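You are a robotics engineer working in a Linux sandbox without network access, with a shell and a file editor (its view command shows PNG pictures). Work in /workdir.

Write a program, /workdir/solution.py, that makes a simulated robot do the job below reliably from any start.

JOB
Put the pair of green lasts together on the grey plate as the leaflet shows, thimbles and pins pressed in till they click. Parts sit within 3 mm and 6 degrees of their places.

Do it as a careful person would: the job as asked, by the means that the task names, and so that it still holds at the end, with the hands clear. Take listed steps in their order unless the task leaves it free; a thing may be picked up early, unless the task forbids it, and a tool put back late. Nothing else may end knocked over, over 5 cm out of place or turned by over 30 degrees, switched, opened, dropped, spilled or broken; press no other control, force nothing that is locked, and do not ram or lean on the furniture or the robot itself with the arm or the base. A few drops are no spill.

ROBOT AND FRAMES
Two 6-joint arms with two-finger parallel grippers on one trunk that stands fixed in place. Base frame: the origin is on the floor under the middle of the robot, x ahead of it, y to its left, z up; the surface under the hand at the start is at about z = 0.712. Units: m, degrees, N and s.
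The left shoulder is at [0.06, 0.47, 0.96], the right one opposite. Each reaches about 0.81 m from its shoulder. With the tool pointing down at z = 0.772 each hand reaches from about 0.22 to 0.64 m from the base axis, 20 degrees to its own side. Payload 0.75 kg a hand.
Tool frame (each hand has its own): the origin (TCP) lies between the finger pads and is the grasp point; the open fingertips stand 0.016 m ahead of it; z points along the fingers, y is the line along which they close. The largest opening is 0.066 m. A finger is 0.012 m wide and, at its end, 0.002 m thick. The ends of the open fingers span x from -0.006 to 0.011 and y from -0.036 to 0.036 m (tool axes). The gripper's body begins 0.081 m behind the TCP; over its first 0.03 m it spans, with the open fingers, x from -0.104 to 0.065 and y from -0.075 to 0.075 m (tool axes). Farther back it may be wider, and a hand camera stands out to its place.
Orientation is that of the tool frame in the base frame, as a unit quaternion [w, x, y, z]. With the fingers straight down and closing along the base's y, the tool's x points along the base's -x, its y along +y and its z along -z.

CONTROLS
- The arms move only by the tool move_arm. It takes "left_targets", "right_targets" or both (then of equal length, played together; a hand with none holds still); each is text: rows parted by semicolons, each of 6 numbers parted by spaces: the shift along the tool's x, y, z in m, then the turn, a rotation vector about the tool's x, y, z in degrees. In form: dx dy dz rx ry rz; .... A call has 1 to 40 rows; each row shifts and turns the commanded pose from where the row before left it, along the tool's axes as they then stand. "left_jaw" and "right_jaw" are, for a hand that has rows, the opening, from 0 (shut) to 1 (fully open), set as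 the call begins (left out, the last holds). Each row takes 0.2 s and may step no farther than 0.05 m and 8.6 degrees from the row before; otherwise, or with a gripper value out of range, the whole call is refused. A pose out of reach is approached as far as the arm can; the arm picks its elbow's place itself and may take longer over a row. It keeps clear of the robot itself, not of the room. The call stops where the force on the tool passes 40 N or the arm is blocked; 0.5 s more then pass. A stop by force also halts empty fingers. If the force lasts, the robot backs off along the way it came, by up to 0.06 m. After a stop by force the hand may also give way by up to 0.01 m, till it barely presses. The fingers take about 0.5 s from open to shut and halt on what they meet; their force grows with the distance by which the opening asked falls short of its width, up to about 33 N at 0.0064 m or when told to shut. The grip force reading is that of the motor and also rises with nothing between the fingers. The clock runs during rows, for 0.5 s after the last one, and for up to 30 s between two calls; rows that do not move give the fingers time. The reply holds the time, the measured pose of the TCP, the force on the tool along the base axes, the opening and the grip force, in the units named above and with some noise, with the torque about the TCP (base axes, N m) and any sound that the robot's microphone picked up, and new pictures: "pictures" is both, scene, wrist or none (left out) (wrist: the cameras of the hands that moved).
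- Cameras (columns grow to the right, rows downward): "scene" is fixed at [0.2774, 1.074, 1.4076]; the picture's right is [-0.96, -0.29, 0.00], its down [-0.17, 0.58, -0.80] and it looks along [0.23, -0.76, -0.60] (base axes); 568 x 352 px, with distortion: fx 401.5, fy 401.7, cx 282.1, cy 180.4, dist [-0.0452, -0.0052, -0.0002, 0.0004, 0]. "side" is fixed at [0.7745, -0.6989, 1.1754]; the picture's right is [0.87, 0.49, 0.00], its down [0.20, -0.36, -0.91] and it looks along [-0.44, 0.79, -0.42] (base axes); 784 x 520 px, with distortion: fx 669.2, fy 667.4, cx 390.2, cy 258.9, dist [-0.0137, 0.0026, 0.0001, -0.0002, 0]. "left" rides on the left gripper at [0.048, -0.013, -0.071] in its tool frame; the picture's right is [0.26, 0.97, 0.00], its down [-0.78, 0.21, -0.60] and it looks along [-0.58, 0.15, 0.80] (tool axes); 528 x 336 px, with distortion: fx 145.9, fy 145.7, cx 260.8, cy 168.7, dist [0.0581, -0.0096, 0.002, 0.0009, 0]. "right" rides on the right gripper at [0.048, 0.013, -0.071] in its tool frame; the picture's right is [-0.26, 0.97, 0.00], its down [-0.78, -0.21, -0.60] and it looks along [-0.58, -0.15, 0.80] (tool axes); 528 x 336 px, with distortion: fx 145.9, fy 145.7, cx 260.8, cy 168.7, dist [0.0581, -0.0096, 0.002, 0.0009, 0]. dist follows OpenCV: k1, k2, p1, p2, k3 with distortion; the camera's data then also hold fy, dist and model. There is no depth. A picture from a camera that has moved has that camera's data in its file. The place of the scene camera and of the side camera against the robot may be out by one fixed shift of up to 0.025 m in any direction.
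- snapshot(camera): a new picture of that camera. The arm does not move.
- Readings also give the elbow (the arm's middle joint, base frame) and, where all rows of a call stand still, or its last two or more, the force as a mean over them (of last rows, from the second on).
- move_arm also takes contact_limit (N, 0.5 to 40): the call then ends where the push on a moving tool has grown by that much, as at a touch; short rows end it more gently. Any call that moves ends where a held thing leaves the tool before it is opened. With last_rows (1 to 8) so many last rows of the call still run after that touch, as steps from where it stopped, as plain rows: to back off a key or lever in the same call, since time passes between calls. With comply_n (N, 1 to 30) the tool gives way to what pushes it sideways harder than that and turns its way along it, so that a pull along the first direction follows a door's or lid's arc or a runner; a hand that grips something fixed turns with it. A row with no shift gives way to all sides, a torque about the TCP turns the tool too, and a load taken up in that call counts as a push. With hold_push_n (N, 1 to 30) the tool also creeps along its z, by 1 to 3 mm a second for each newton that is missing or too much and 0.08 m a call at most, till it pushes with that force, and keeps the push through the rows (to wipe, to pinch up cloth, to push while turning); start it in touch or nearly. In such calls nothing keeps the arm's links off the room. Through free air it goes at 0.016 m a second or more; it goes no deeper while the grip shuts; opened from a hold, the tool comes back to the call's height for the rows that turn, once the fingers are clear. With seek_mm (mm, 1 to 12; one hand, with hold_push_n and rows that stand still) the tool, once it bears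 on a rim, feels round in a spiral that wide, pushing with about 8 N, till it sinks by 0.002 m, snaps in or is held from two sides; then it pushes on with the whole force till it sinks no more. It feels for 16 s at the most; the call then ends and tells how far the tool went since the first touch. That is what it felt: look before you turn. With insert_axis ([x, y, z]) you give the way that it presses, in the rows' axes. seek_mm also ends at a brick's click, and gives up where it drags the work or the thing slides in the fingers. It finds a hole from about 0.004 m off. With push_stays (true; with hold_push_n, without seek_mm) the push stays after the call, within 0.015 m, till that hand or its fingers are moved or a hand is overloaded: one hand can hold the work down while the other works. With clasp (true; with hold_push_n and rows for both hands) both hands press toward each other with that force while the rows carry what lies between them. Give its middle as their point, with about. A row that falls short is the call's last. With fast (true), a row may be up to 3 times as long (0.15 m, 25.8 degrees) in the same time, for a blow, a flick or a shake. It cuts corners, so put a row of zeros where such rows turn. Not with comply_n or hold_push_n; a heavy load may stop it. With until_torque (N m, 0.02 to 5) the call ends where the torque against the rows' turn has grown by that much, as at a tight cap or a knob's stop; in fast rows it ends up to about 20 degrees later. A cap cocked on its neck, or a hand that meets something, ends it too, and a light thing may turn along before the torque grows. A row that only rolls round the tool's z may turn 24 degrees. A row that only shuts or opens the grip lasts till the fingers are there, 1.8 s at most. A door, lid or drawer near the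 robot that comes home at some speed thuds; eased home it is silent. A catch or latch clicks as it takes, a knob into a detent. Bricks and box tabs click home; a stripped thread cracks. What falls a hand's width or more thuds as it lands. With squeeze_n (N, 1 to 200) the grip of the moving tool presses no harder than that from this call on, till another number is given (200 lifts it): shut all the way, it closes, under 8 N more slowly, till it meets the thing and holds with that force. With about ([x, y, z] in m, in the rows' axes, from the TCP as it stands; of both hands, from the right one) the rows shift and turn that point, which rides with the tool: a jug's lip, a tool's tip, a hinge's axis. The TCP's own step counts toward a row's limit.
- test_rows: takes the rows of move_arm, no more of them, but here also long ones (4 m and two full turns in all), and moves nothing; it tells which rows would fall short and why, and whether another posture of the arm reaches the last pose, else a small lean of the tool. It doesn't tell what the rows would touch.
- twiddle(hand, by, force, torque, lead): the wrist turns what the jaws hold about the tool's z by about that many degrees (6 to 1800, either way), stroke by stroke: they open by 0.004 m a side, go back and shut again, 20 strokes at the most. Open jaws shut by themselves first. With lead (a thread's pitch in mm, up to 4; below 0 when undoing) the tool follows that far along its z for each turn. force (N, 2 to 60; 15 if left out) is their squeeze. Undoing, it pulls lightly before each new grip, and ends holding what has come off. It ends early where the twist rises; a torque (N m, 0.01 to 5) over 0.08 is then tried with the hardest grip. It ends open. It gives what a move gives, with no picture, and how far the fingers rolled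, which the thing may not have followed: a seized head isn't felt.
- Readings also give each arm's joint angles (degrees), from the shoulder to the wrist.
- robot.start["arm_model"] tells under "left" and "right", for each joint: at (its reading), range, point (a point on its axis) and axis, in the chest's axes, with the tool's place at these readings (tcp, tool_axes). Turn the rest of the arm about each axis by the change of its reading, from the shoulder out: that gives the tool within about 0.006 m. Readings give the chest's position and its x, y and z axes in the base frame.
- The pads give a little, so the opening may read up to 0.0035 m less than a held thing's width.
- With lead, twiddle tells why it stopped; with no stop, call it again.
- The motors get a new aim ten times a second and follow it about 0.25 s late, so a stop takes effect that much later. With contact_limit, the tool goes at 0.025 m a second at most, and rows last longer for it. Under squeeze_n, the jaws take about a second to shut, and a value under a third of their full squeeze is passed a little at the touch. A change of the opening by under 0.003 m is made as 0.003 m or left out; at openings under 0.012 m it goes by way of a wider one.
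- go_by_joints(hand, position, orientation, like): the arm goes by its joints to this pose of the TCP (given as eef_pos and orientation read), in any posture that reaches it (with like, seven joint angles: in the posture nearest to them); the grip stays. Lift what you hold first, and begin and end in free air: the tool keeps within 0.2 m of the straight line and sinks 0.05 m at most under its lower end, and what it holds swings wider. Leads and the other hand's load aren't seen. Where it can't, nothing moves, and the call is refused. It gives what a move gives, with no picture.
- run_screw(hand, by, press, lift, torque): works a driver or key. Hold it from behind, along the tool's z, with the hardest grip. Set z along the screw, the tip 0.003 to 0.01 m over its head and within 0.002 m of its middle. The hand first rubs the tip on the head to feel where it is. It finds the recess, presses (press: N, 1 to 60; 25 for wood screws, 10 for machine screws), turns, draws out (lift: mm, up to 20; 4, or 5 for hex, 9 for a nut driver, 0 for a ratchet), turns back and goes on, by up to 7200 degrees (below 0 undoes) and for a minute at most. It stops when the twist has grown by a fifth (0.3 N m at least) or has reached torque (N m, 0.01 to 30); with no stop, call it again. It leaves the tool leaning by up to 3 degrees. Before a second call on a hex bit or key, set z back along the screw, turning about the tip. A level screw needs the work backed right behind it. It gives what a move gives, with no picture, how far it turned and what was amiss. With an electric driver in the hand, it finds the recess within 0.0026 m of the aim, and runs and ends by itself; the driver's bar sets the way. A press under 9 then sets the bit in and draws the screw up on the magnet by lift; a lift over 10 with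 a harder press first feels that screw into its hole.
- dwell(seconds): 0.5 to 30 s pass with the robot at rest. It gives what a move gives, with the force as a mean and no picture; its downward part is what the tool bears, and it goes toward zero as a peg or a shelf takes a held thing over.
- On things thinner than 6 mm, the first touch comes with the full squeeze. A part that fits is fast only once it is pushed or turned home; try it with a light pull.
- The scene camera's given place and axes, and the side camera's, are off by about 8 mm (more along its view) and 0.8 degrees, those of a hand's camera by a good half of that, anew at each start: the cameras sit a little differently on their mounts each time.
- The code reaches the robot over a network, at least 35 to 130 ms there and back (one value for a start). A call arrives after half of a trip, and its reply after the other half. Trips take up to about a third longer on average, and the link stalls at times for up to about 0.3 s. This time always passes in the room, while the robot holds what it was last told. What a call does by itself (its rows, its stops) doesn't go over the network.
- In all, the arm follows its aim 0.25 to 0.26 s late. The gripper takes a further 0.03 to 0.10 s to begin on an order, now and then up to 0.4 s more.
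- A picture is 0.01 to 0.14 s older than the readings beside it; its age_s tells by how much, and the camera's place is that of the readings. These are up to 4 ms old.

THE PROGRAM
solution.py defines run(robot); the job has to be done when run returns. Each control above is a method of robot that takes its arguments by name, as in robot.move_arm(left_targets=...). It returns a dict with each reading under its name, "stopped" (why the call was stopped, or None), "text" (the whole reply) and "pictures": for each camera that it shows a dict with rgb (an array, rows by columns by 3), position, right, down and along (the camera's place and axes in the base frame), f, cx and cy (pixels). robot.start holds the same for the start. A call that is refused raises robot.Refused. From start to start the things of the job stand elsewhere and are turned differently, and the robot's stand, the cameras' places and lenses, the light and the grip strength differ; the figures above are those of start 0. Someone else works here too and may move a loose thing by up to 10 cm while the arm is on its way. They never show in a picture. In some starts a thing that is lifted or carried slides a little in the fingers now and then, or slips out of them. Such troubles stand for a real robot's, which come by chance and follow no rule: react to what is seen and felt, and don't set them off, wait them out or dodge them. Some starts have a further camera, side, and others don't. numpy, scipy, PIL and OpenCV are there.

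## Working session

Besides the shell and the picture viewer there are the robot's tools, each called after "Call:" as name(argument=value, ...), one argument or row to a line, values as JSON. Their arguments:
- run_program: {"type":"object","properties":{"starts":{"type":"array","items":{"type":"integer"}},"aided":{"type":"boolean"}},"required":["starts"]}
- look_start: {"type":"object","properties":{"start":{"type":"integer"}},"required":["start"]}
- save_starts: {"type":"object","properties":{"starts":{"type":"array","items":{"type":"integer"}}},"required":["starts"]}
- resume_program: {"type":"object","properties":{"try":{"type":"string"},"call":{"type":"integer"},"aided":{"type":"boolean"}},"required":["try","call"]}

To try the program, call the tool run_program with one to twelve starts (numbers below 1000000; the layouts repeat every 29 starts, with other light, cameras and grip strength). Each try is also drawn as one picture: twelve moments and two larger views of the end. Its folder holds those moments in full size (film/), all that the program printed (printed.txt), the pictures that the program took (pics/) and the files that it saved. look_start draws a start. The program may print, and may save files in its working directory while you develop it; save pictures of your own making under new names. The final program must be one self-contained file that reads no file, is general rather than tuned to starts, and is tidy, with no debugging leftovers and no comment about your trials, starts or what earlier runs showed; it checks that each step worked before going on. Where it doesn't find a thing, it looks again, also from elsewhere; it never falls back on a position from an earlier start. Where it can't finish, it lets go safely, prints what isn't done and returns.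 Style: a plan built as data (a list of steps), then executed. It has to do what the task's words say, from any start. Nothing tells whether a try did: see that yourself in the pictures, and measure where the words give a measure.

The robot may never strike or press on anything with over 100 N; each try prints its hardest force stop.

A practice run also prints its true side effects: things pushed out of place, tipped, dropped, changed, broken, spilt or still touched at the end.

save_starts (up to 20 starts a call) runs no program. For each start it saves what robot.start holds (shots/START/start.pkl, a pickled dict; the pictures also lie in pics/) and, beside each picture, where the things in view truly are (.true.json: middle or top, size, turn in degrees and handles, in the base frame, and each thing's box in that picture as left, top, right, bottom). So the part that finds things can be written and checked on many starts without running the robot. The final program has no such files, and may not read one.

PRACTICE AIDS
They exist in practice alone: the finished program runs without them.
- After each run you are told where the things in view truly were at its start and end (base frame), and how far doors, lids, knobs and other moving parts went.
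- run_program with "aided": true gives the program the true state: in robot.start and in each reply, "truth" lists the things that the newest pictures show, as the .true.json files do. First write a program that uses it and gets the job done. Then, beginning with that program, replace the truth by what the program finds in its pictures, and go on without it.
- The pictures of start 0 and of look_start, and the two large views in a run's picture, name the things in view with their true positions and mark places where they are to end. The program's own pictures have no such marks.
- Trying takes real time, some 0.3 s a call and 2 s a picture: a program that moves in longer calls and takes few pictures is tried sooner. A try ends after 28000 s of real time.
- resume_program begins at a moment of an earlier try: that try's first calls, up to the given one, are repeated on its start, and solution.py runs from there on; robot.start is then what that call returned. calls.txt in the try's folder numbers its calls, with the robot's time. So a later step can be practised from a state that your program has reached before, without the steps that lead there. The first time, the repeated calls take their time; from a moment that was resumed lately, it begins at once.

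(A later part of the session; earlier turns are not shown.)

Call:
run_program(
  starts=[119,127,129,133,134,135,136,137,138,139,142,143],
  aided=true,
)

```text
start 119: the program ran to its end; ended at 1695 s after 961 calls; force stops 0; side effects: none; picture: runs/036_start119/film.png
truly, at the start (base frame, m): heel plate middle [0.532, 0.302, 0.718], turned 38.0 degrees; left last body middle [0.432, 0.222, 0.744], turned -8.0 degrees; left instep block middle [0.367, 0.307, 0.727], turned -5.0 degrees; heel plate middle [0.483, -0.145, 0.718], turned 170.0 degrees; right last body middle [0.46, -0.068, 0.744], turned 1.0 degrees; right instep block middle [0.383, -0.161, 0.727], turned 1.0 degrees; pair tie middle [0.449, 0.364, 0.734], turned -1.0 degrees; steel thimble middle [0.42, -0.358, 0.719], turned 112.0 degrees; brass pin middle [0.457, -0.267, 0.745], turned -90.0 degrees; steel thimble middle [0.337, -0.236, 0.719], turned -152.0 degrees; brass pin middle [0.501, -0.267, 0.745], turned -90.0 degrees; heel strap middle [0.356, 0.454, 0.765], turned to 0.0 degrees (shut 0.0, open 150.0); tie rest middle [0.449, 0.364, 0.723], turned -1.0 degrees; pairing plate middle [0.454, 0.07, 0.727], turned -90.0 degrees; right shoe last middle [0.407, 0.453, 0.748], turned -2.0 degrees; pin rack middle [0.479, -0.267, 0.723], turned -90.0 degrees
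truly, at the end (base frame, m): heel plate middle [0.404, 0.112, 0.728], turned 0.0 degrees; left last body middle [0.454, 0.112, 0.756], turned 0.0 degrees; left instep block middle [0.463, 0.113, 0.771], turned -1.0 degrees; right last body middle [0.453, 0.029, 0.755], turned 2.0 degrees; right instep block middle [0.462, 0.028, 0.771], turned 2.0 degrees; pair tie middle [0.413, 0.069, 0.788], turned -90.0 degrees; steel thimble middle [0.412, 0.027, 0.774], turned -77.0 degrees; brass pin middle [0.444, 0.113, 0.772], turned 42.0 degrees; steel thimble middle [0.413, 0.112, 0.774], turned -67.0 degrees; brass pin middle [0.443, 0.028, 0.772], turned -131.0 degrees; heel strap middle [0.356, 0.454, 0.765], turned to 0.0 degrees (shut 0.0, open 150.0); right shoe last middle [0.407, 0.453, 0.748], turned -2.0 degrees; heel strap middle [0.356, 0.535, 0.765], turned to 0.0 degrees (shut 0.0, open 150.0); right lasted sandal middle [0.407, 0.451, 0.747], turned -2.0 degrees; tie rest middle [0.449, 0.364, 0.723], turned -2.0 degrees; left shoe last middle [0.407, 0.534, 0.748], turned 0.0 degrees
truly, parts that move: heel strap turns from 0 (shut) to 150 (open) degrees: 0 at the start, 0 to 0 on the way, 0 at the end; heel strap turns from 0 (shut) to 150 (open) degrees: 0 at the start, 0 to 0 on the way, 0 at the end; heel strap turns from 0 (shut) to 150 (open) degrees: 0 at the start, 0 to 0 on the way, 0 at the end

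start 127: the program ran to its end; ended at 1751 s after 979 calls; force stops 0; side effects: none; picture: runs/036_start127/film.png
truly, at the start (base frame, m): heel plate middle [0.452, 0.287, 0.718], turned -169.0 degrees; left last body middle [0.365, 0.175, 0.744], turned 2.0 degrees; left instep block middle [0.384, 0.25, 0.727], turned 2.0 degrees; heel plate middle [0.438, -0.22, 0.718], turned -11.0 degrees; right last body middle [0.3, -0.161, 0.743], turned 16.0 degrees; right instep block middle [0.329, -0.351, 0.727], turned 138.0 degrees; pair tie middle [0.278, 0.302, 0.734], turned -1.0 degrees; steel thimble middle [0.425, -0.125, 0.719], turned -114.0 degrees; brass pin middle [0.332, -0.275, 0.745], turned -90.0 degrees; steel thimble middle [0.244, -0.26, 0.719], turned 155.0 degrees; brass pin middle [0.376, -0.275, 0.745], turned -90.0 degrees; tie rest middle [0.278, 0.302, 0.723], turned -1.0 degrees; right shoe last middle [0.585, 0.181, 0.749], turned 3.0 degrees; pairing plate middle [0.354, 0.02, 0.727], turned -90.0 degrees; heel strap middle [0.256, 0.404, 0.765], turned to 0.0 degrees (shut 0.0, open 150.0); pin rack middle [0.354, -0.275, 0.723], turned -90.0 degrees
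truly, at the end (base frame, m): heel plate middle [0.303, 0.062, 0.728], turned 0.0 degrees; left last body middle [0.353, 0.06, 0.755], turned -2.0 degrees; left instep block middle [0.362, 0.061, 0.771], turned -2.0 degrees; heel plate middle [0.303, -0.023, 0.728], turned 1.0 degrees; right last body middle [0.353, -0.021, 0.755], turned 2.0 degrees; right instep block middle [0.362, -0.022, 0.771], turned 2.0 degrees; pair tie middle [0.313, 0.019, 0.788], turned 91.0 degrees; steel thimble middle [0.313, 0.062, 0.774], turned -83.0 degrees; brass pin middle [0.344, -0.022, 0.772], turned 164.0 degrees; steel thimble middle [0.313, -0.023, 0.774], turned -29.0 degrees; brass pin middle [0.344, 0.061, 0.772], turned 72.0 degrees; heel strap middle [0.256, 0.404, 0.765], turned to 0.0 degrees (shut 0.0, open 150.0); right shoe last middle [0.307, 0.403, 0.748], turned -2.0 degrees; heel strap middle [0.256, 0.485, 0.765], turned to 0.0 degrees (shut 0.0, open 150.0); right lasted sandal middle [0.307, 0.401, 0.747], turned -2.0 degrees; tie rest middle [0.278, 0.303, 0.723], turned -1.0 degrees
truly, parts that move: heel strap turns from 0 (shut) to 150 (open) degrees: 0 at the start, 0 to 0 on the way, 0 at the end; heel strap turns from 0 (shut) to 150 (open) degrees: 0 at the start, 0 to 0 on the way, 0 at the end; heel strap turns from 0 (shut) to 150 (open) degrees: 0 at the start, 0 to 0 on the way, 0 at the end; heel strap turns from 0 (shut) to 150 (open) degrees: 0 at the start, 0 to 0 on the way, 0 at the end

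start 129: the program ran to its end; ended at 1425 s after 797 calls; force stops 0; side effects: none; picture: runs/036_start129/film.png
truly, at the start (base frame, m): heel plate middle [0.32, 0.078, 0.718], turned -76.0 degrees; left last body middle [0.459, 0.128, 0.744], turned 3.0 degrees; left instep block middle [0.434, 0.204, 0.727], turned 5.0 degrees; heel plate middle [0.417, -0.243, 0.718], turned 56.0 degrees; right last body middle [0.469, -0.167, 0.744], turned 1.0 degrees; right instep block middle [0.496, -0.452, 0.727], turned -26.0 degrees; pair tie middle [0.48, 0.273, 0.734], turned 7.0 degrees; steel thimble middle [0.346, -0.191, 0.719], turned 106.0 degrees; brass pin middle [0.423, -0.322, 0.745], turned -92.0 degrees; steel thimble middle [0.344, -0.258, 0.719], turned -147.0 degrees; brass pin middle [0.467, -0.324, 0.745], turned -92.0 degrees; tie rest middle [0.48, 0.273, 0.723], turned 7.0 degrees; heel strap middle [0.356, 0.354, 0.765], turned to 0.0 degrees (shut 0.0, open 150.0); right shoe last middle [0.407, 0.353, 0.748], turned -2.0 degrees; pairing plate middle [0.454, -0.03, 0.727], turned -90.0 degrees; right lasted sandal middle [0.407, 0.351, 0.747], turned -2.0 degrees
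truly, at the end (base frame, m): heel plate middle [0.404, 0.012, 0.728], turned 1.0 degrees; left last body middle [0.454, 0.011, 0.755], turned 0.0 degrees; left instep block middle [0.463, 0.012, 0.771], turned 0.0 degrees; heel plate middle [0.403, -0.073, 0.728], turned -1.0 degrees; right last body middle [0.453, -0.073, 0.756], turned -1.0 degrees; right instep block middle [0.462, -0.074, 0.771], turned -1.0 degrees; pair tie middle [0.414, -0.031, 0.788], turned 89.0 degrees; steel thimble middle [0.414, 0.012, 0.774], turned -148.0 degrees; brass pin middle [0.445, 0.012, 0.772], turned 165.0 degrees; steel thimble middle [0.413, -0.073, 0.774], turned 145.0 degrees; brass pin middle [0.444, -0.074, 0.772], turned 42.0 degrees; heel strap middle [0.356, 0.354, 0.765], turned to 0.0 degrees (shut 0.0, open 150.0); heel strap middle [0.356, 0.435, 0.765], turned to 0.0 degrees (shut 0.0, open 150.0); right shoe last middle [0.407, 0.353, 0.748], turned -2.0 degrees; left shoe last middle [0.407, 0.434, 0.748], turned 0.0 degrees; heel strap middle [0.349, 0.54, 0.765], turned to 0.0 degrees (shut 0.0, open 150.0)
truly, parts that move: heel strap turns from 0 (shut) to 150 (open) degrees: 0 at the start, 0 to 0 on the way, 0 at the end; heel strap turns from 0 (shut) to 150 (open) degrees: 0 at the start, 0 to 0 on the way, 0 at the end; heel strap turns from 0 (shut) to 150 (open) degrees: 0 at the start, 0 to 0 on the way, 0 at the end; heel strap turns from 0 (shut) to 150 (open) degrees: 0 at the start, 0 to 0 on the way, 0 at the end

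start 133: the program ran to its end; ended at 2103 s after 1032 calls; force stops 0; side effects: none; picture: runs/036_start133/film.png
truly, at the start (base frame, m): heel plate middle [0.346, 0.215, 0.718], turned -91.0 degrees; left last body middle [0.483, 0.233, 0.743], turned 160.0 degrees; left instep block middle [0.348, 0.335, 0.727], turned 1.0 degrees; heel plate middle [0.379, -0.19, 0.718], turned -74.0 degrees; right last body middle [0.396, -0.084, 0.743], turned -179.0 degrees; right instep block middle [0.387, -0.325, 0.727], turned -89.0 degrees; pair tie middle [0.455, 0.354, 0.734], turned 17.0 degrees; steel thimble middle [0.515, -0.136, 0.719], turned 156.0 degrees; brass pin middle [0.416, -0.251, 0.745], turned -93.0 degrees; steel thimble middle [0.524, -0.065, 0.719], turned -155.0 degrees; brass pin middle [0.46, -0.254, 0.745], turned -93.0 degrees; pairing plate middle [0.454, 0.07, 0.727], turned -90.0 degrees; pin rack middle [0.438, -0.252, 0.723], turned -93.0 degrees; tie rest middle [0.455, 0.354, 0.723], turned 17.0 degrees; heel strap middle [0.356, 0.454, 0.765], turned to 0.0 degrees (shut 0.0, open 150.0); right shoe last middle [0.407, 0.453, 0.748], turned -2.0 degrees
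truly, at the end (base frame, m): heel plate middle [0.403, 0.112, 0.728], turned -1.0 degrees; left last body middle [0.453, 0.11, 0.755], turned -1.0 degrees; left instep block middle [0.462, 0.111, 0.771], turned -1.0 degrees; heel plate middle [0.403, 0.027, 0.728], turned 2.0 degrees; right last body middle [0.453, 0.029, 0.755], turned 2.0 degrees; right instep block middle [0.462, 0.028, 0.771], turned 3.0 degrees; pair tie middle [0.413, 0.069, 0.788], turned -90.0 degrees; steel thimble middle [0.412, 0.027, 0.774], turned -70.0 degrees; brass pin middle [0.444, 0.111, 0.772], turned 18.0 degrees; steel thimble middle [0.413, 0.112, 0.774], turned 161.0 degrees; brass pin middle [0.444, 0.028, 0.772], turned -159.0 degrees; heel strap middle [0.356, 0.454, 0.765], turned to 0.0 degrees (shut 0.0, open 150.0); right shoe last middle [0.407, 0.453, 0.748], turned -2.0 degrees; heel strap middle [0.356, 0.535, 0.765], turned to 0.0 degrees (shut 0.0, open 150.0); right lasted sandal middle [0.407, 0.451, 0.747], turned -2.0 degrees; tie rest middle [0.455, 0.355, 0.723], turned 17.0 degrees
truly, parts that move: heel strap turns from 0 (shut) to 150 (open) degrees: 0 at the start, 0 to 0 on the way, 0 at the end; heel strap turns from 0 (shut) to 150 (open) degrees: 0 at the start, 0 to 0 on the way, 0 at the end; heel strap turns from 0 (shut) to 150 (open) degrees: 0 at the start, 0 to 0 on the way, 0 at the end; heel strap turns from 0 (shut) to 150 (open) degrees: 0 at the start, 0 to 0 on the way, 0 at the end

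start 134: the program ran to its end; ended at 1770 s after 911 calls; force stops 0; side effects: none; picture: runs/036_start134/film.png
truly, at the start (base frame, m): heel plate middle [0.51, 0.161, 0.718], turned 27.0 degrees; left last body middle [0.465, 0.08, 0.744], turned -1.0 degrees; left instep block middle [0.423, 0.161, 0.727], turned 5.0 degrees; heel plate middle [0.546, -0.319, 0.718], turned 34.0 degrees; right last body middle [0.475, -0.225, 0.744], turned 2.0 degrees; right instep block middle [0.424, -0.31, 0.727], turned 22.0 degrees; pair tie middle [0.488, 0.224, 0.734], turned 4.0 degrees; steel thimble middle [0.34, -0.358, 0.719], turned -91.0 degrees; brass pin middle [0.432, -0.375, 0.745], turned -90.0 degrees; steel thimble middle [0.573, -0.449, 0.719], turned 180.0 degrees; brass pin middle [0.476, -0.375, 0.745], turned -90.0 degrees; pairing plate middle [0.454, -0.08, 0.727], turned -90.0 degrees; pin rack middle [0.454, -0.375, 0.723], turned -90.0 degrees; heel strap middle [0.356, 0.304, 0.765], turned to 0.0 degrees (shut 0.0, open 150.0); right shoe last middle [0.407, 0.303, 0.748], turned -2.0 degrees; tie rest middle [0.488, 0.224, 0.723], turned 4.0 degrees
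truly, at the end (base frame, m): heel plate middle [0.403, -0.037, 0.728], turned 1.0 degrees; left last body middle [0.453, -0.038, 0.756], turned 1.0 degrees; left instep block middle [0.463, -0.036, 0.771], turned 1.0 degrees; heel plate middle [0.403, -0.124, 0.728], turned -1.0 degrees; right last body middle [0.453, -0.124, 0.755], turned -1.0 degrees; right instep block middle [0.463, -0.126, 0.771], turned -1.0 degrees; pair tie middle [0.413, -0.081, 0.788], turned -90.0 degrees; steel thimble middle [0.413, -0.124, 0.774], turned -75.0 degrees; brass pin middle [0.444, -0.037, 0.772], turned 170.0 degrees; steel thimble middle [0.413, -0.038, 0.774], turned -172.0 degrees; brass pin middle [0.444, -0.125, 0.772], turned 176.0 degrees; heel strap middle [0.356, 0.385, 0.765], turned to 0.0 degrees (shut 0.0, open 150.0); heel strap middle [0.356, 0.304, 0.765], turned to 0.0 degrees (shut 0.0, open 150.0); heel strap middle [0.349, 0.49, 0.765], turned to 0.0 degrees (shut 0.0, open 150.0); left shoe last middle [0.407, 0.384, 0.748], turned 0.0 degrees; right shoe last middle [0.407, 0.303, 0.748], turned -2.0 degrees
truly, parts that move: heel strap turns from 0 (shut) to 150 (open) degrees: 0 at the start, 0 to 0 on the way, 0 at the end; heel strap turns from 0 (shut) to 150 (open) degrees: 0 at the start, 0 to 0 on the way, 0 at the end; heel strap turns from 0 (shut) to 150 (open) degrees: 0 at the start, 0 to 0 on the way, 0 at the end; heel strap turns from 0 (shut) to 150 (open) degrees: 0 at the start, 0 to 0 on the way, 0 at the end

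start 135: the program ran to its end; ended at 3474 s after 1049 calls; force stops 0; side effects: none; picture: runs/036_start135/film.png
truly, at the start (base frame, m): heel plate middle [0.372, 0.283, 0.718], turned -16.0 degrees; left last body middle [0.259, 0.213, 0.743], turned 180.0 degrees; left instep block middle [0.266, 0.294, 0.727], turned 4.0 degrees; heel plate middle [0.213, -0.294, 0.718], turned -66.0 degrees; right last body middle [0.323, -0.075, 0.744], turned -2.0 degrees; right instep block middle [0.212, -0.161, 0.727], turned 17.0 degrees; pair tie middle [0.271, 0.381, 0.734], turned 1.0 degrees; steel thimble middle [0.349, -0.323, 0.719], turned 113.0 degrees; brass pin middle [0.282, -0.225, 0.745], turned -90.0 degrees; steel thimble middle [0.378, -0.27, 0.719], turned -158.0 degrees; brass pin middle [0.326, -0.225, 0.745], turned -90.0 degrees; right shoe last middle [0.536, 0.231, 0.749], turned 3.0 degrees; left shoe last middle [0.54, 0.139, 0.749], turned -3.0 degrees; pairing plate middle [0.304, 0.07, 0.727], turned -90.0 degrees; pin rack middle [0.304, -0.225, 0.723], turned -90.0 degrees; tie rest middle [0.271, 0.381, 0.723], turned 1.0 degrees
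truly, at the end (base frame, m): heel plate middle [0.253, 0.112, 0.728], turned 0.0 degrees; left last body middle [0.259, 0.213, 0.743], turned 180.0 degrees; left instep block middle [0.266, 0.294, 0.727], turned 4.0 degrees; heel plate middle [0.213, -0.294, 0.718], turned -66.0 degrees; right last body middle [0.323, -0.075, 0.744], turned -2.0 degrees; right instep block middle [0.212, -0.161, 0.727], turned 17.0 degrees; pair tie middle [0.271, 0.381, 0.734], turned 1.0 degrees; steel thimble middle [0.349, -0.323, 0.719], turned 113.0 degrees; brass pin middle [0.282, -0.225, 0.745], turned -90.0 degrees; steel thimble middle [0.378, -0.27, 0.719], turned -158.0 degrees; brass pin middle [0.326, -0.225, 0.745], turned -90.0 degrees; heel strap middle [0.206, 0.454, 0.765], turned to 0.0 degrees (shut 0.0, open 150.0); right shoe last middle [0.257, 0.453, 0.748], turned -2.0 degrees; tie rest middle [0.271, 0.381, 0.723], turned 1.0 degrees; right lasted sandal middle [0.257, 0.451, 0.747], turned -2.0 degrees; heel strap middle [0.206, 0.535, 0.765], turned to 0.0 degrees (shut 0.0, open 150.0)
truly, parts that move: heel strap turns from 0 (shut) to 150 (open) degrees: 0 at the start, 0 to 0 on the way, 0 at the end; heel strap turns from 0 (shut) to 150 (open) degrees: 0 at the start, 0 to 0 on the way, 0 at the end; heel strap turns from 0 (shut) to 150 (open) degrees: 0 at the start, 0 to 0 on the way, 0 at the end
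To fit the right heel plate: the right heel plate is not in sight
To fit the right heel plate: the right heel plate is not in sight
To fit the right heel plate: the right heel plate is not in sight
To fit the right heel plate: the right heel plate is not in sight
To fit the right heel plate: the right heel plate is not in sight
To fit the right heel plate: the right heel plate is not in sight
To fit the right heel plate: the right heel plate is not in sight
To fit the right heel plate: the right heel plate is not in sight
To fit the right heel plate: the right heel plate is not in sight
To fit the right heel plate: the right heel plate is not in sight
To fit the right heel plate: the right heel plate is not in sight
To fit the right heel plate: the right heel plate is not in sight
Not done: fit the right heel plate
Not done: tuck the right heel plate
Not done: fit the left body
Not done: fit the right body
Not done: fit the left thimble
Not done: press the left thimble
Not done: fit the right thimble
Not done: press the right thimble
Not done: fit the left block
Not done: fit the right block
Not done: fit the left pin
Not done: press the left pin
Not done: fit the right pin
Not done: press the right pin
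Not done: fit the tie

start 136: the program ran to its end; ended at 1551 s after 823 calls; force stops 0; side effects: none; picture: runs/036_start136/film.png
truly, at the start (base frame, m): heel plate middle [0.363, 0.25, 0.718], turned -24.0 degrees; left last body middle [0.452, 0.163, 0.744], turned 2.0 degrees; left instep block middle [0.468, 0.25, 0.727], turned -172.0 degrees; heel plate middle [0.397, -0.366, 0.718], turned 73.0 degrees; right last body middle [0.439, -0.123, 0.744], turned 4.0 degrees; right instep block middle [0.446, -0.203, 0.727], turned -7.0 degrees; pair tie middle [0.467, 0.322, 0.734], turned 7.0 degrees; steel thimble middle [0.323, -0.127, 0.719], turned -150.0 degrees; brass pin middle [0.436, -0.27, 0.745], turned -92.0 degrees; steel thimble middle [0.553, -0.108, 0.719], turned 80.0 degrees; brass pin middle [0.48, -0.271, 0.745], turned -92.0 degrees; tie rest middle [0.467, 0.322, 0.723], turned 7.0 degrees; heel strap middle [0.356, 0.404, 0.765], turned to 0.0 degrees (shut 0.0, open 150.0); pairing plate middle [0.454, 0.02, 0.727], turned -90.0 degrees; right shoe last middle [0.407, 0.403, 0.748], turned -2.0 degrees; right lasted sandal middle [0.407, 0.401, 0.747], turned -2.0 degrees
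truly, at the end (base frame, m): heel plate middle [0.404, 0.063, 0.728], turned 0.0 degrees; left last body middle [0.454, 0.061, 0.756], turned -2.0 degrees; left instep block middle [0.463, 0.062, 0.771], turned -1.0 degrees; heel plate middle [0.404, -0.023, 0.728], turned 0.0 degrees; right last body middle [0.455, -0.022, 0.755], turned 0.0 degrees; right instep block middle [0.465, -0.022, 0.771], turned 0.0 degrees; pair tie middle [0.414, 0.021, 0.788], turned 91.0 degrees; steel thimble middle [0.414, -0.022, 0.774], turned 167.0 degrees; brass pin middle [0.444, 0.062, 0.772], turned 46.0 degrees; steel thimble middle [0.413, 0.063, 0.774], turned -72.0 degrees; brass pin middle [0.445, -0.022, 0.773], turned -164.0 degrees; heel strap middle [0.356, 0.404, 0.765], turned to 0.0 degrees (shut 0.0, open 150.0); heel strap middle [0.356, 0.485, 0.765], turned to 0.0 degrees (shut 0.0, open 150.0); right shoe last middle [0.407, 0.403, 0.748], turned -2.0 degrees; right lasted sandal middle [0.407, 0.401, 0.747], turned -2.0 degrees; left shoe last middle [0.407, 0.484, 0.748], turned 0.0 degrees
truly, parts that move: heel strap turns from 0 (shut) to 150 (open) degrees: 0 at the start, 0 to 0 on the way, 0 at the end; heel strap turns from 0 (shut) to 150 (open) degrees: 0 at the start, 0 to 0 on the way, 0 at the end; heel strap turns from 0 (shut) to 150 (open) degrees: 0 at the start, 0 to 0 on the way, 0 at the end; heel strap turns from 0 (shut) to 150 (open) degrees: 0 at the start, 0 to 0 on the way, 0 at the end
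To fit the right body: the right body is not where it was

start 137: the program ran to its end; ended at 4108 s after 994 calls; force stops 0; side effects: none; picture: runs/036_start137/film.png
truly, at the start (base frame, m): heel plate middle [0.485, 0.253, 0.718], turned -92.0 degrees; left last body middle [0.4, 0.164, 0.743], turned 175.0 degrees; left instep block middle [0.292, 0.26, 0.727], turned 68.0 degrees; heel plate middle [0.31, -0.345, 0.718], turned -65.0 degrees; right last body middle [0.448, -0.164, 0.744], turned -35.0 degrees; right instep block middle [0.281, -0.201, 0.727], turned -88.0 degrees; pair tie middle [0.495, 0.32, 0.734], turned 6.0 degrees; steel thimble middle [0.303, -0.405, 0.719], turned -100.0 degrees; brass pin middle [0.397, -0.274, 0.745], turned -85.0 degrees; steel thimble middle [0.521, -0.342, 0.719], turned -83.0 degrees; brass pin middle [0.441, -0.271, 0.745], turned -85.0 degrees; heel strap middle [0.306, 0.404, 0.765], turned to 0.0 degrees (shut 0.0, open 150.0); right shoe last middle [0.357, 0.403, 0.748], turned -2.0 degrees; tie rest middle [0.495, 0.32, 0.723], turned 6.0 degrees; right lasted sandal middle [0.357, 0.401, 0.747], turned -2.0 degrees; pairing plate middle [0.404, 0.02, 0.727], turned -90.0 degrees
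truly, at the end (base frame, m): heel plate middle [0.42, 0.24, 0.718], turned -92.0 degrees; left last body middle [0.4, 0.164, 0.743], turned 175.0 degrees; left instep block middle [0.292, 0.26, 0.727], turned 68.0 degrees; heel plate middle [0.31, -0.345, 0.718], turned -65.0 degrees; right last body middle [0.448, -0.164, 0.744], turned -35.0 degrees; right instep block middle [0.281, -0.201, 0.727], turned -88.0 degrees; pair tie middle [0.495, 0.32, 0.734], turned 6.0 degrees; steel thimble middle [0.303, -0.405, 0.719], turned -100.0 degrees; brass pin middle [0.397, -0.274, 0.745], turned -85.0 degrees; steel thimble middle [0.521, -0.342, 0.719], turned -83.0 degrees; brass pin middle [0.441, -0.271, 0.745], turned -85.0 degrees; heel strap middle [0.306, 0.404, 0.765], turned to 0.0 degrees (shut 0.0, open 150.0); heel strap middle [0.306, 0.485, 0.765], turned to 0.0 degrees (shut 0.0, open 150.0); right shoe last middle [0.357, 0.403, 0.748], turned -2.0 degrees; right lasted sandal middle [0.357, 0.401, 0.747], turned -2.0 degrees; left shoe last middle [0.357, 0.484, 0.748], turned 0.0 degrees
truly, parts that move: heel strap turns from 0 (shut) to 150 (open) degrees: 0 at the start, 0 to 0 on the way, 0 at the end; heel strap turns from 0 (shut) to 150 (open) degrees: 0 at the start, 0 to 0 on the way, 0 at the end; heel strap turns from 0 (shut) to 150 (open) degrees: 0 at the start, 0 to 0 on the way, 0 at the end
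To fit the left heel plate: the left heel plate is not where it was
To fit the left heel plate: the left heel plate is not in sight
To fit the left heel plate: the left heel plate is not in sight
To fit the left heel plate: the left heel plate is not in sight
To fit the left heel plate: the left heel plate is not in sight
To fit the left heel plate: the left heel plate is not in sight
To fit the left heel plate: the left heel plate is not in sight
To fit the left heel plate: the left heel plate is not in sight
To fit the left heel plate: the left heel plate is not in sight
To fit the left heel plate: the left heel plate is not in sight
To fit the left heel plate: the left heel plate is not in sight
To fit the left heel plate: the left heel plate is not in sight
Not done: fit the left heel plate
Not done: tuck the left heel plate
Not done: fit the right heel plate
Not done: tuck the right heel plate
Not done: fit the left body
Not done: fit the right body
Not done: fit the left thimble
Not done: press the left thimble
Not done: fit the right thimble
Not done: press the right thimble
Not done: fit the left block
Not done: fit the right block
Not done: fit the left pin
Not done: press the left pin
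Not done: fit the right pin
Not done: press the right pin
Not done: fit the tie

start 138: the program ran to its end; ended at 1820 s after 1030 calls; force stops 0; side effects: none; picture: runs/036_start138/film.png
truly, at the start (base frame, m): heel plate middle [0.446, 0.148, 0.718], turned 67.0 degrees; left last body middle [0.431, 0.067, 0.744], turned 3.0 degrees; left instep block middle [0.362, 0.158, 0.727], turned -1.0 degrees; heel plate middle [0.291, -0.272, 0.718], turned -81.0 degrees; right last body middle [0.426, -0.23, 0.744], turned 6.0 degrees; right instep block middle [0.406, -0.314, 0.727], turned 10.0 degrees; pair tie middle [0.395, 0.219, 0.734], turned -8.0 degrees; steel thimble middle [0.428, -0.43, 0.719], turned 134.0 degrees; brass pin middle [0.382, -0.375, 0.745], turned -90.0 degrees; steel thimble middle [0.324, -0.451, 0.719], turned 147.0 degrees; brass pin middle [0.426, -0.375, 0.745], turned -90.0 degrees; pin rack middle [0.404, -0.375, 0.723], turned -90.0 degrees; pairing plate middle [0.404, -0.08, 0.727], turned -90.0 degrees; tie rest middle [0.395, 0.219, 0.723], turned -8.0 degrees; heel strap middle [0.306, 0.304, 0.765], turned to 0.0 degrees (shut 0.0, open 150.0); right shoe last middle [0.357, 0.303, 0.748], turned -2.0 degrees
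truly, at the end (base frame, m): heel plate middle [0.353, -0.037, 0.728], turned 1.0 degrees; left last body middle [0.403, -0.038, 0.756], turned 1.0 degrees; left instep block middle [0.412, -0.036, 0.771], turned 1.0 degrees; heel plate middle [0.353, -0.124, 0.728], turned -1.0 degrees; right last body middle [0.403, -0.124, 0.755], turned -2.0 degrees; right instep block middle [0.413, -0.124, 0.771], turned -2.0 degrees; pair tie middle [0.363, -0.081, 0.788], turned 90.0 degrees; steel thimble middle [0.362, -0.037, 0.774], turned -120.0 degrees; brass pin middle [0.394, -0.124, 0.772], turned 117.0 degrees; steel thimble middle [0.363, -0.123, 0.774], turned -21.0 degrees; brass pin middle [0.393, -0.037, 0.772], turned 62.0 degrees; heel strap middle [0.306, 0.385, 0.765], turned to 0.0 degrees (shut 0.0, open 150.0); heel strap middle [0.306, 0.304, 0.765], turned to 0.0 degrees (shut 0.0, open 150.0); heel strap middle [0.299, 0.491, 0.765], turned to 0.0 degrees (shut 0.0, open 150.0); left shoe last middle [0.357, 0.384, 0.748], turned 0.0 degrees; right shoe last middle [0.357, 0.303, 0.748], turned -2.0 degrees
truly, parts that move: heel strap turns from 0 (shut) to 150 (open) degrees: 0 at the start, 0 to 0 on the way, 0 at the end; heel strap turns from 0 (shut) to 150 (open) degrees: 0 at the start, 0 to 0 on the way, 0 at the end; heel strap turns from 0 (shut) to 150 (open) degrees: 0 at the start, 0 to 0 on the way, 0 at the end; heel strap turns from 0 (shut) to 150 (open) degrees: 0 at the start, 0 to 0 on the way, 0 at the end

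start 139: the program ran to its end; ended at 1453 s after 806 calls; force stops 0; side effects: none; picture: runs/036_start139/film.png
truly, at the start (base frame, m): heel plate middle [0.292, 0.196, 0.718], turned 180.0 degrees; left last body middle [0.428, 0.215, 0.744], turned -1.0 degrees; left instep block middle [0.321, 0.297, 0.727], turned 166.0 degrees; heel plate middle [0.294, -0.07, 0.718], turned -59.0 degrees; right last body middle [0.434, -0.093, 0.744], turned 4.0 degrees; right instep block middle [0.492, -0.314, 0.727], turned 4.0 degrees; pair tie middle [0.362, 0.361, 0.734], turned 4.0 degrees; steel thimble middle [0.327, -0.157, 0.719], turned -149.0 degrees; brass pin middle [0.382, -0.215, 0.745], turned -100.0 degrees; steel thimble middle [0.497, -0.16, 0.719], turned -79.0 degrees; brass pin middle [0.425, -0.223, 0.745], turned -100.0 degrees; pin rack middle [0.403, -0.219, 0.723], turned -100.0 degrees; pairing plate middle [0.404, 0.07, 0.727], turned -90.0 degrees; tie rest middle [0.362, 0.361, 0.723], turned 4.0 degrees; heel strap middle [0.306, 0.454, 0.765], turned to 0.0 degrees (shut 0.0, open 150.0); right shoe last middle [0.357, 0.453, 0.748], turned -2.0 degrees
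truly, at the end (base frame, m): heel plate middle [0.353, 0.112, 0.728], turned -1.0 degrees; left last body middle [0.403, 0.11, 0.755], turned -2.0 degrees; left instep block middle [0.412, 0.111, 0.771], turned -2.0 degrees; heel plate middle [0.353, 0.027, 0.728], turned 0.0 degrees; right last body middle [0.403, 0.028, 0.756], turned 0.0 degrees; right instep block middle [0.412, 0.027, 0.771], turned 0.0 degrees; pair tie middle [0.363, 0.069, 0.788], turned -90.0 degrees; steel thimble middle [0.363, 0.112, 0.774], turned -162.0 degrees; brass pin middle [0.394, 0.111, 0.772], turned 46.0 degrees; steel thimble middle [0.362, 0.027, 0.774], turned -113.0 degrees; brass pin middle [0.394, 0.027, 0.773], turned 180.0 degrees; heel strap middle [0.306, 0.454, 0.765], turned to 0.0 degrees (shut 0.0, open 150.0); right shoe last middle [0.357, 0.453, 0.748], turned -2.0 degrees; tie rest middle [0.362, 0.361, 0.723], turned 4.0 degrees; heel strap middle [0.306, 0.535, 0.765], turned to 0.0 degrees (shut 0.0, open 150.0); right lasted sandal middle [0.357, 0.451, 0.747], turned -2.0 degrees
truly, parts that move: heel strap turns from 0 (shut) to 150 (open) degrees: 0 at the start, 0 to 0 on the way, 0 at the end; heel strap turns from 0 (shut) to 150 (open) degrees: 0 at the start, 0 to 0 on the way, 0 at the end; heel strap turns from 0 (shut) to 150 (open) degrees: 0 at the start, 0 to 0 on the way, 0 at the end; heel strap turns from 0 (shut) to 150 (open) degrees: 0 at the start, 0 to 0 on the way, 0 at the end

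start 142: the program ran to its end; ended at 1735 s after 1029 calls; force stops 0; side effects: none; picture: runs/036_start142/film.png
truly, at the start (base frame, m): heel plate middle [0.603, 0.13, 0.718], turned 95.0 degrees; left last body middle [0.48, 0.066, 0.744], turned 5.0 degrees; left instep block middle [0.509, 0.153, 0.727], turned 15.0 degrees; heel plate middle [0.372, -0.157, 0.718], turned 46.0 degrees; right last body middle [0.48, -0.267, 0.744], turned -14.0 degrees; right instep block middle [0.568, -0.506, 0.727], turned -176.0 degrees; pair tie middle [0.529, 0.223, 0.734], turned -9.0 degrees; steel thimble middle [0.603, -0.251, 0.719], turned -131.0 degrees; brass pin middle [0.468, -0.361, 0.745], turned -98.0 degrees; steel thimble middle [0.497, -0.449, 0.719], turned -87.0 degrees; brass pin middle [0.511, -0.367, 0.745], turned -98.0 degrees; heel strap middle [0.406, 0.304, 0.765], turned to 0.0 degrees (shut 0.0, open 150.0); pin rack middle [0.489, -0.364, 0.723], turned -98.0 degrees; tie rest middle [0.529, 0.223, 0.723], turned -9.0 degrees; right shoe last middle [0.457, 0.303, 0.748], turned -2.0 degrees; right lasted sandal middle [0.457, 0.301, 0.747], turned -2.0 degrees
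truly, at the end (base frame, m): heel plate middle [0.453, -0.038, 0.728], turned 0.0 degrees; left last body middle [0.503, -0.04, 0.755], turned -2.0 degrees; left instep block middle [0.513, -0.039, 0.771], turned -2.0 degrees; heel plate middle [0.453, -0.124, 0.728], turned 0.0 degrees; right last body middle [0.503, -0.121, 0.756], turned 2.0 degrees; right instep block middle [0.513, -0.122, 0.771], turned 1.0 degrees; pair tie middle [0.463, -0.08, 0.788], turned -91.0 degrees; steel thimble middle [0.463, -0.038, 0.774], turned -64.0 degrees; brass pin middle [0.494, -0.039, 0.772], turned 29.0 degrees; steel thimble middle [0.463, -0.124, 0.774], turned -110.0 degrees; brass pin middle [0.494, -0.122, 0.772], turned -12.0 degrees; heel strap middle [0.406, 0.385, 0.765], turned to 0.0 degrees (shut 0.0, open 150.0); heel strap middle [0.406, 0.304, 0.765], turned to 0.0 degrees (shut 0.0, open 150.0); heel strap middle [0.399, 0.49, 0.765], turned to 0.0 degrees (shut 0.0, open 150.0); left shoe last middle [0.457, 0.384, 0.748], turned 0.0 degrees; right shoe last middle [0.457, 0.303, 0.748], turned -2.0 degrees
truly, parts that move: heel strap turns from 0 (shut) to 150 (open) degrees: 0 at the start, 0 to 0 on the way, 0 at the end; heel strap turns from 0 (shut) to 150 (open) degrees: 0 at the start, 0 to 0 on the way, 0 at the end; heel strap turns from 0 (shut) to 150 (open) degrees: 0 at the start, 0 to 0 on the way, 0 at the end; heel strap turns from 0 (shut) to 150 (open) degrees: 0 at the start, 0 to 0 on the way, 0 at the end

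start 143: the program ran to its end; ended at 1771 s after 995 calls; force stops 0; side effects: none; picture: runs/036_start143/film.png
truly, at the start (base frame, m): heel plate middle [0.427, 0.187, 0.718], turned -92.0 degrees; left last body middle [0.395, 0.113, 0.743], turned 4.0 degrees; left instep block middle [0.523, 0.175, 0.727], turned 37.0 degrees; heel plate middle [0.415, -0.411, 0.718], turned 166.0 degrees; right last body middle [0.435, -0.166, 0.744], turned 0.0 degrees; right instep block middle [0.464, -0.255, 0.727], turned -151.0 degrees; pair tie middle [0.515, 0.275, 0.734], turned -9.0 degrees; steel thimble middle [0.535, -0.188, 0.719], turned -174.0 degrees; brass pin middle [0.432, -0.325, 0.745], turned -90.0 degrees; steel thimble middle [0.33, -0.146, 0.719], turned 154.0 degrees; brass pin middle [0.476, -0.325, 0.745], turned -90.0 degrees; heel strap middle [0.356, 0.354, 0.765], turned to 0.0 degrees (shut 0.0, open 150.0); right shoe last middle [0.407, 0.353, 0.748], turned -2.0 degrees; tie rest middle [0.515, 0.275, 0.723], turned -9.0 degrees; right lasted sandal middle [0.407, 0.351, 0.747], turned -2.0 degrees; pairing plate middle [0.454, -0.03, 0.727], turned -90.0 degrees
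truly, at the end (base frame, m): heel plate middle [0.403, 0.013, 0.728], turned 2.0 degrees; left last body middle [0.453, 0.013, 0.756], turned 2.0 degrees; left instep block middle [0.463, 0.014, 0.771], turned 2.0 degrees; heel plate middle [0.404, -0.073, 0.728], turned -1.0 degrees; right last body middle [0.453, -0.074, 0.755], turned -1.0 degrees; right instep block middle [0.462, -0.074, 0.771], turned -2.0 degrees; pair tie middle [0.413, -0.031, 0.788], turned 90.0 degrees; steel thimble middle [0.413, -0.074, 0.774], turned -107.0 degrees; brass pin middle [0.444, -0.074, 0.772], turned 63.0 degrees; steel thimble middle [0.413, 0.013, 0.774], turned -133.0 degrees; brass pin middle [0.444, 0.014, 0.772], turned 38.0 degrees; heel strap middle [0.356, 0.354, 0.765], turned to 0.0 degrees (shut 0.0, open 150.0); heel strap middle [0.356, 0.435, 0.765], turned to 0.0 degrees (shut 0.0, open 150.0); right shoe last middle [0.407, 0.353, 0.748], turned -2.0 degrees; left shoe last middle [0.407, 0.434, 0.748], turned 0.0 degrees; heel strap middle [0.349, 0.54, 0.765], turned to 0.0 degrees (shut 0.0, open 150.0)
truly, parts that move: heel strap turns from 0 (shut) to 150 (open) degrees: 0 at the start, 0 to 0 on the way, 0 at the end; heel strap turns from 0 (shut) to 150 (open) degrees: 0 at the start, 0 to 0 on the way, 0 at the end; heel strap turns from 0 (shut) to 150 (open) degrees: 0 at the start, 0 to 0 on the way, 0 at the end; heel strap turns from 0 (shut) to 150 (open) degrees: 0 at the start, 0 to 0 on the way, 0 at the end
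```

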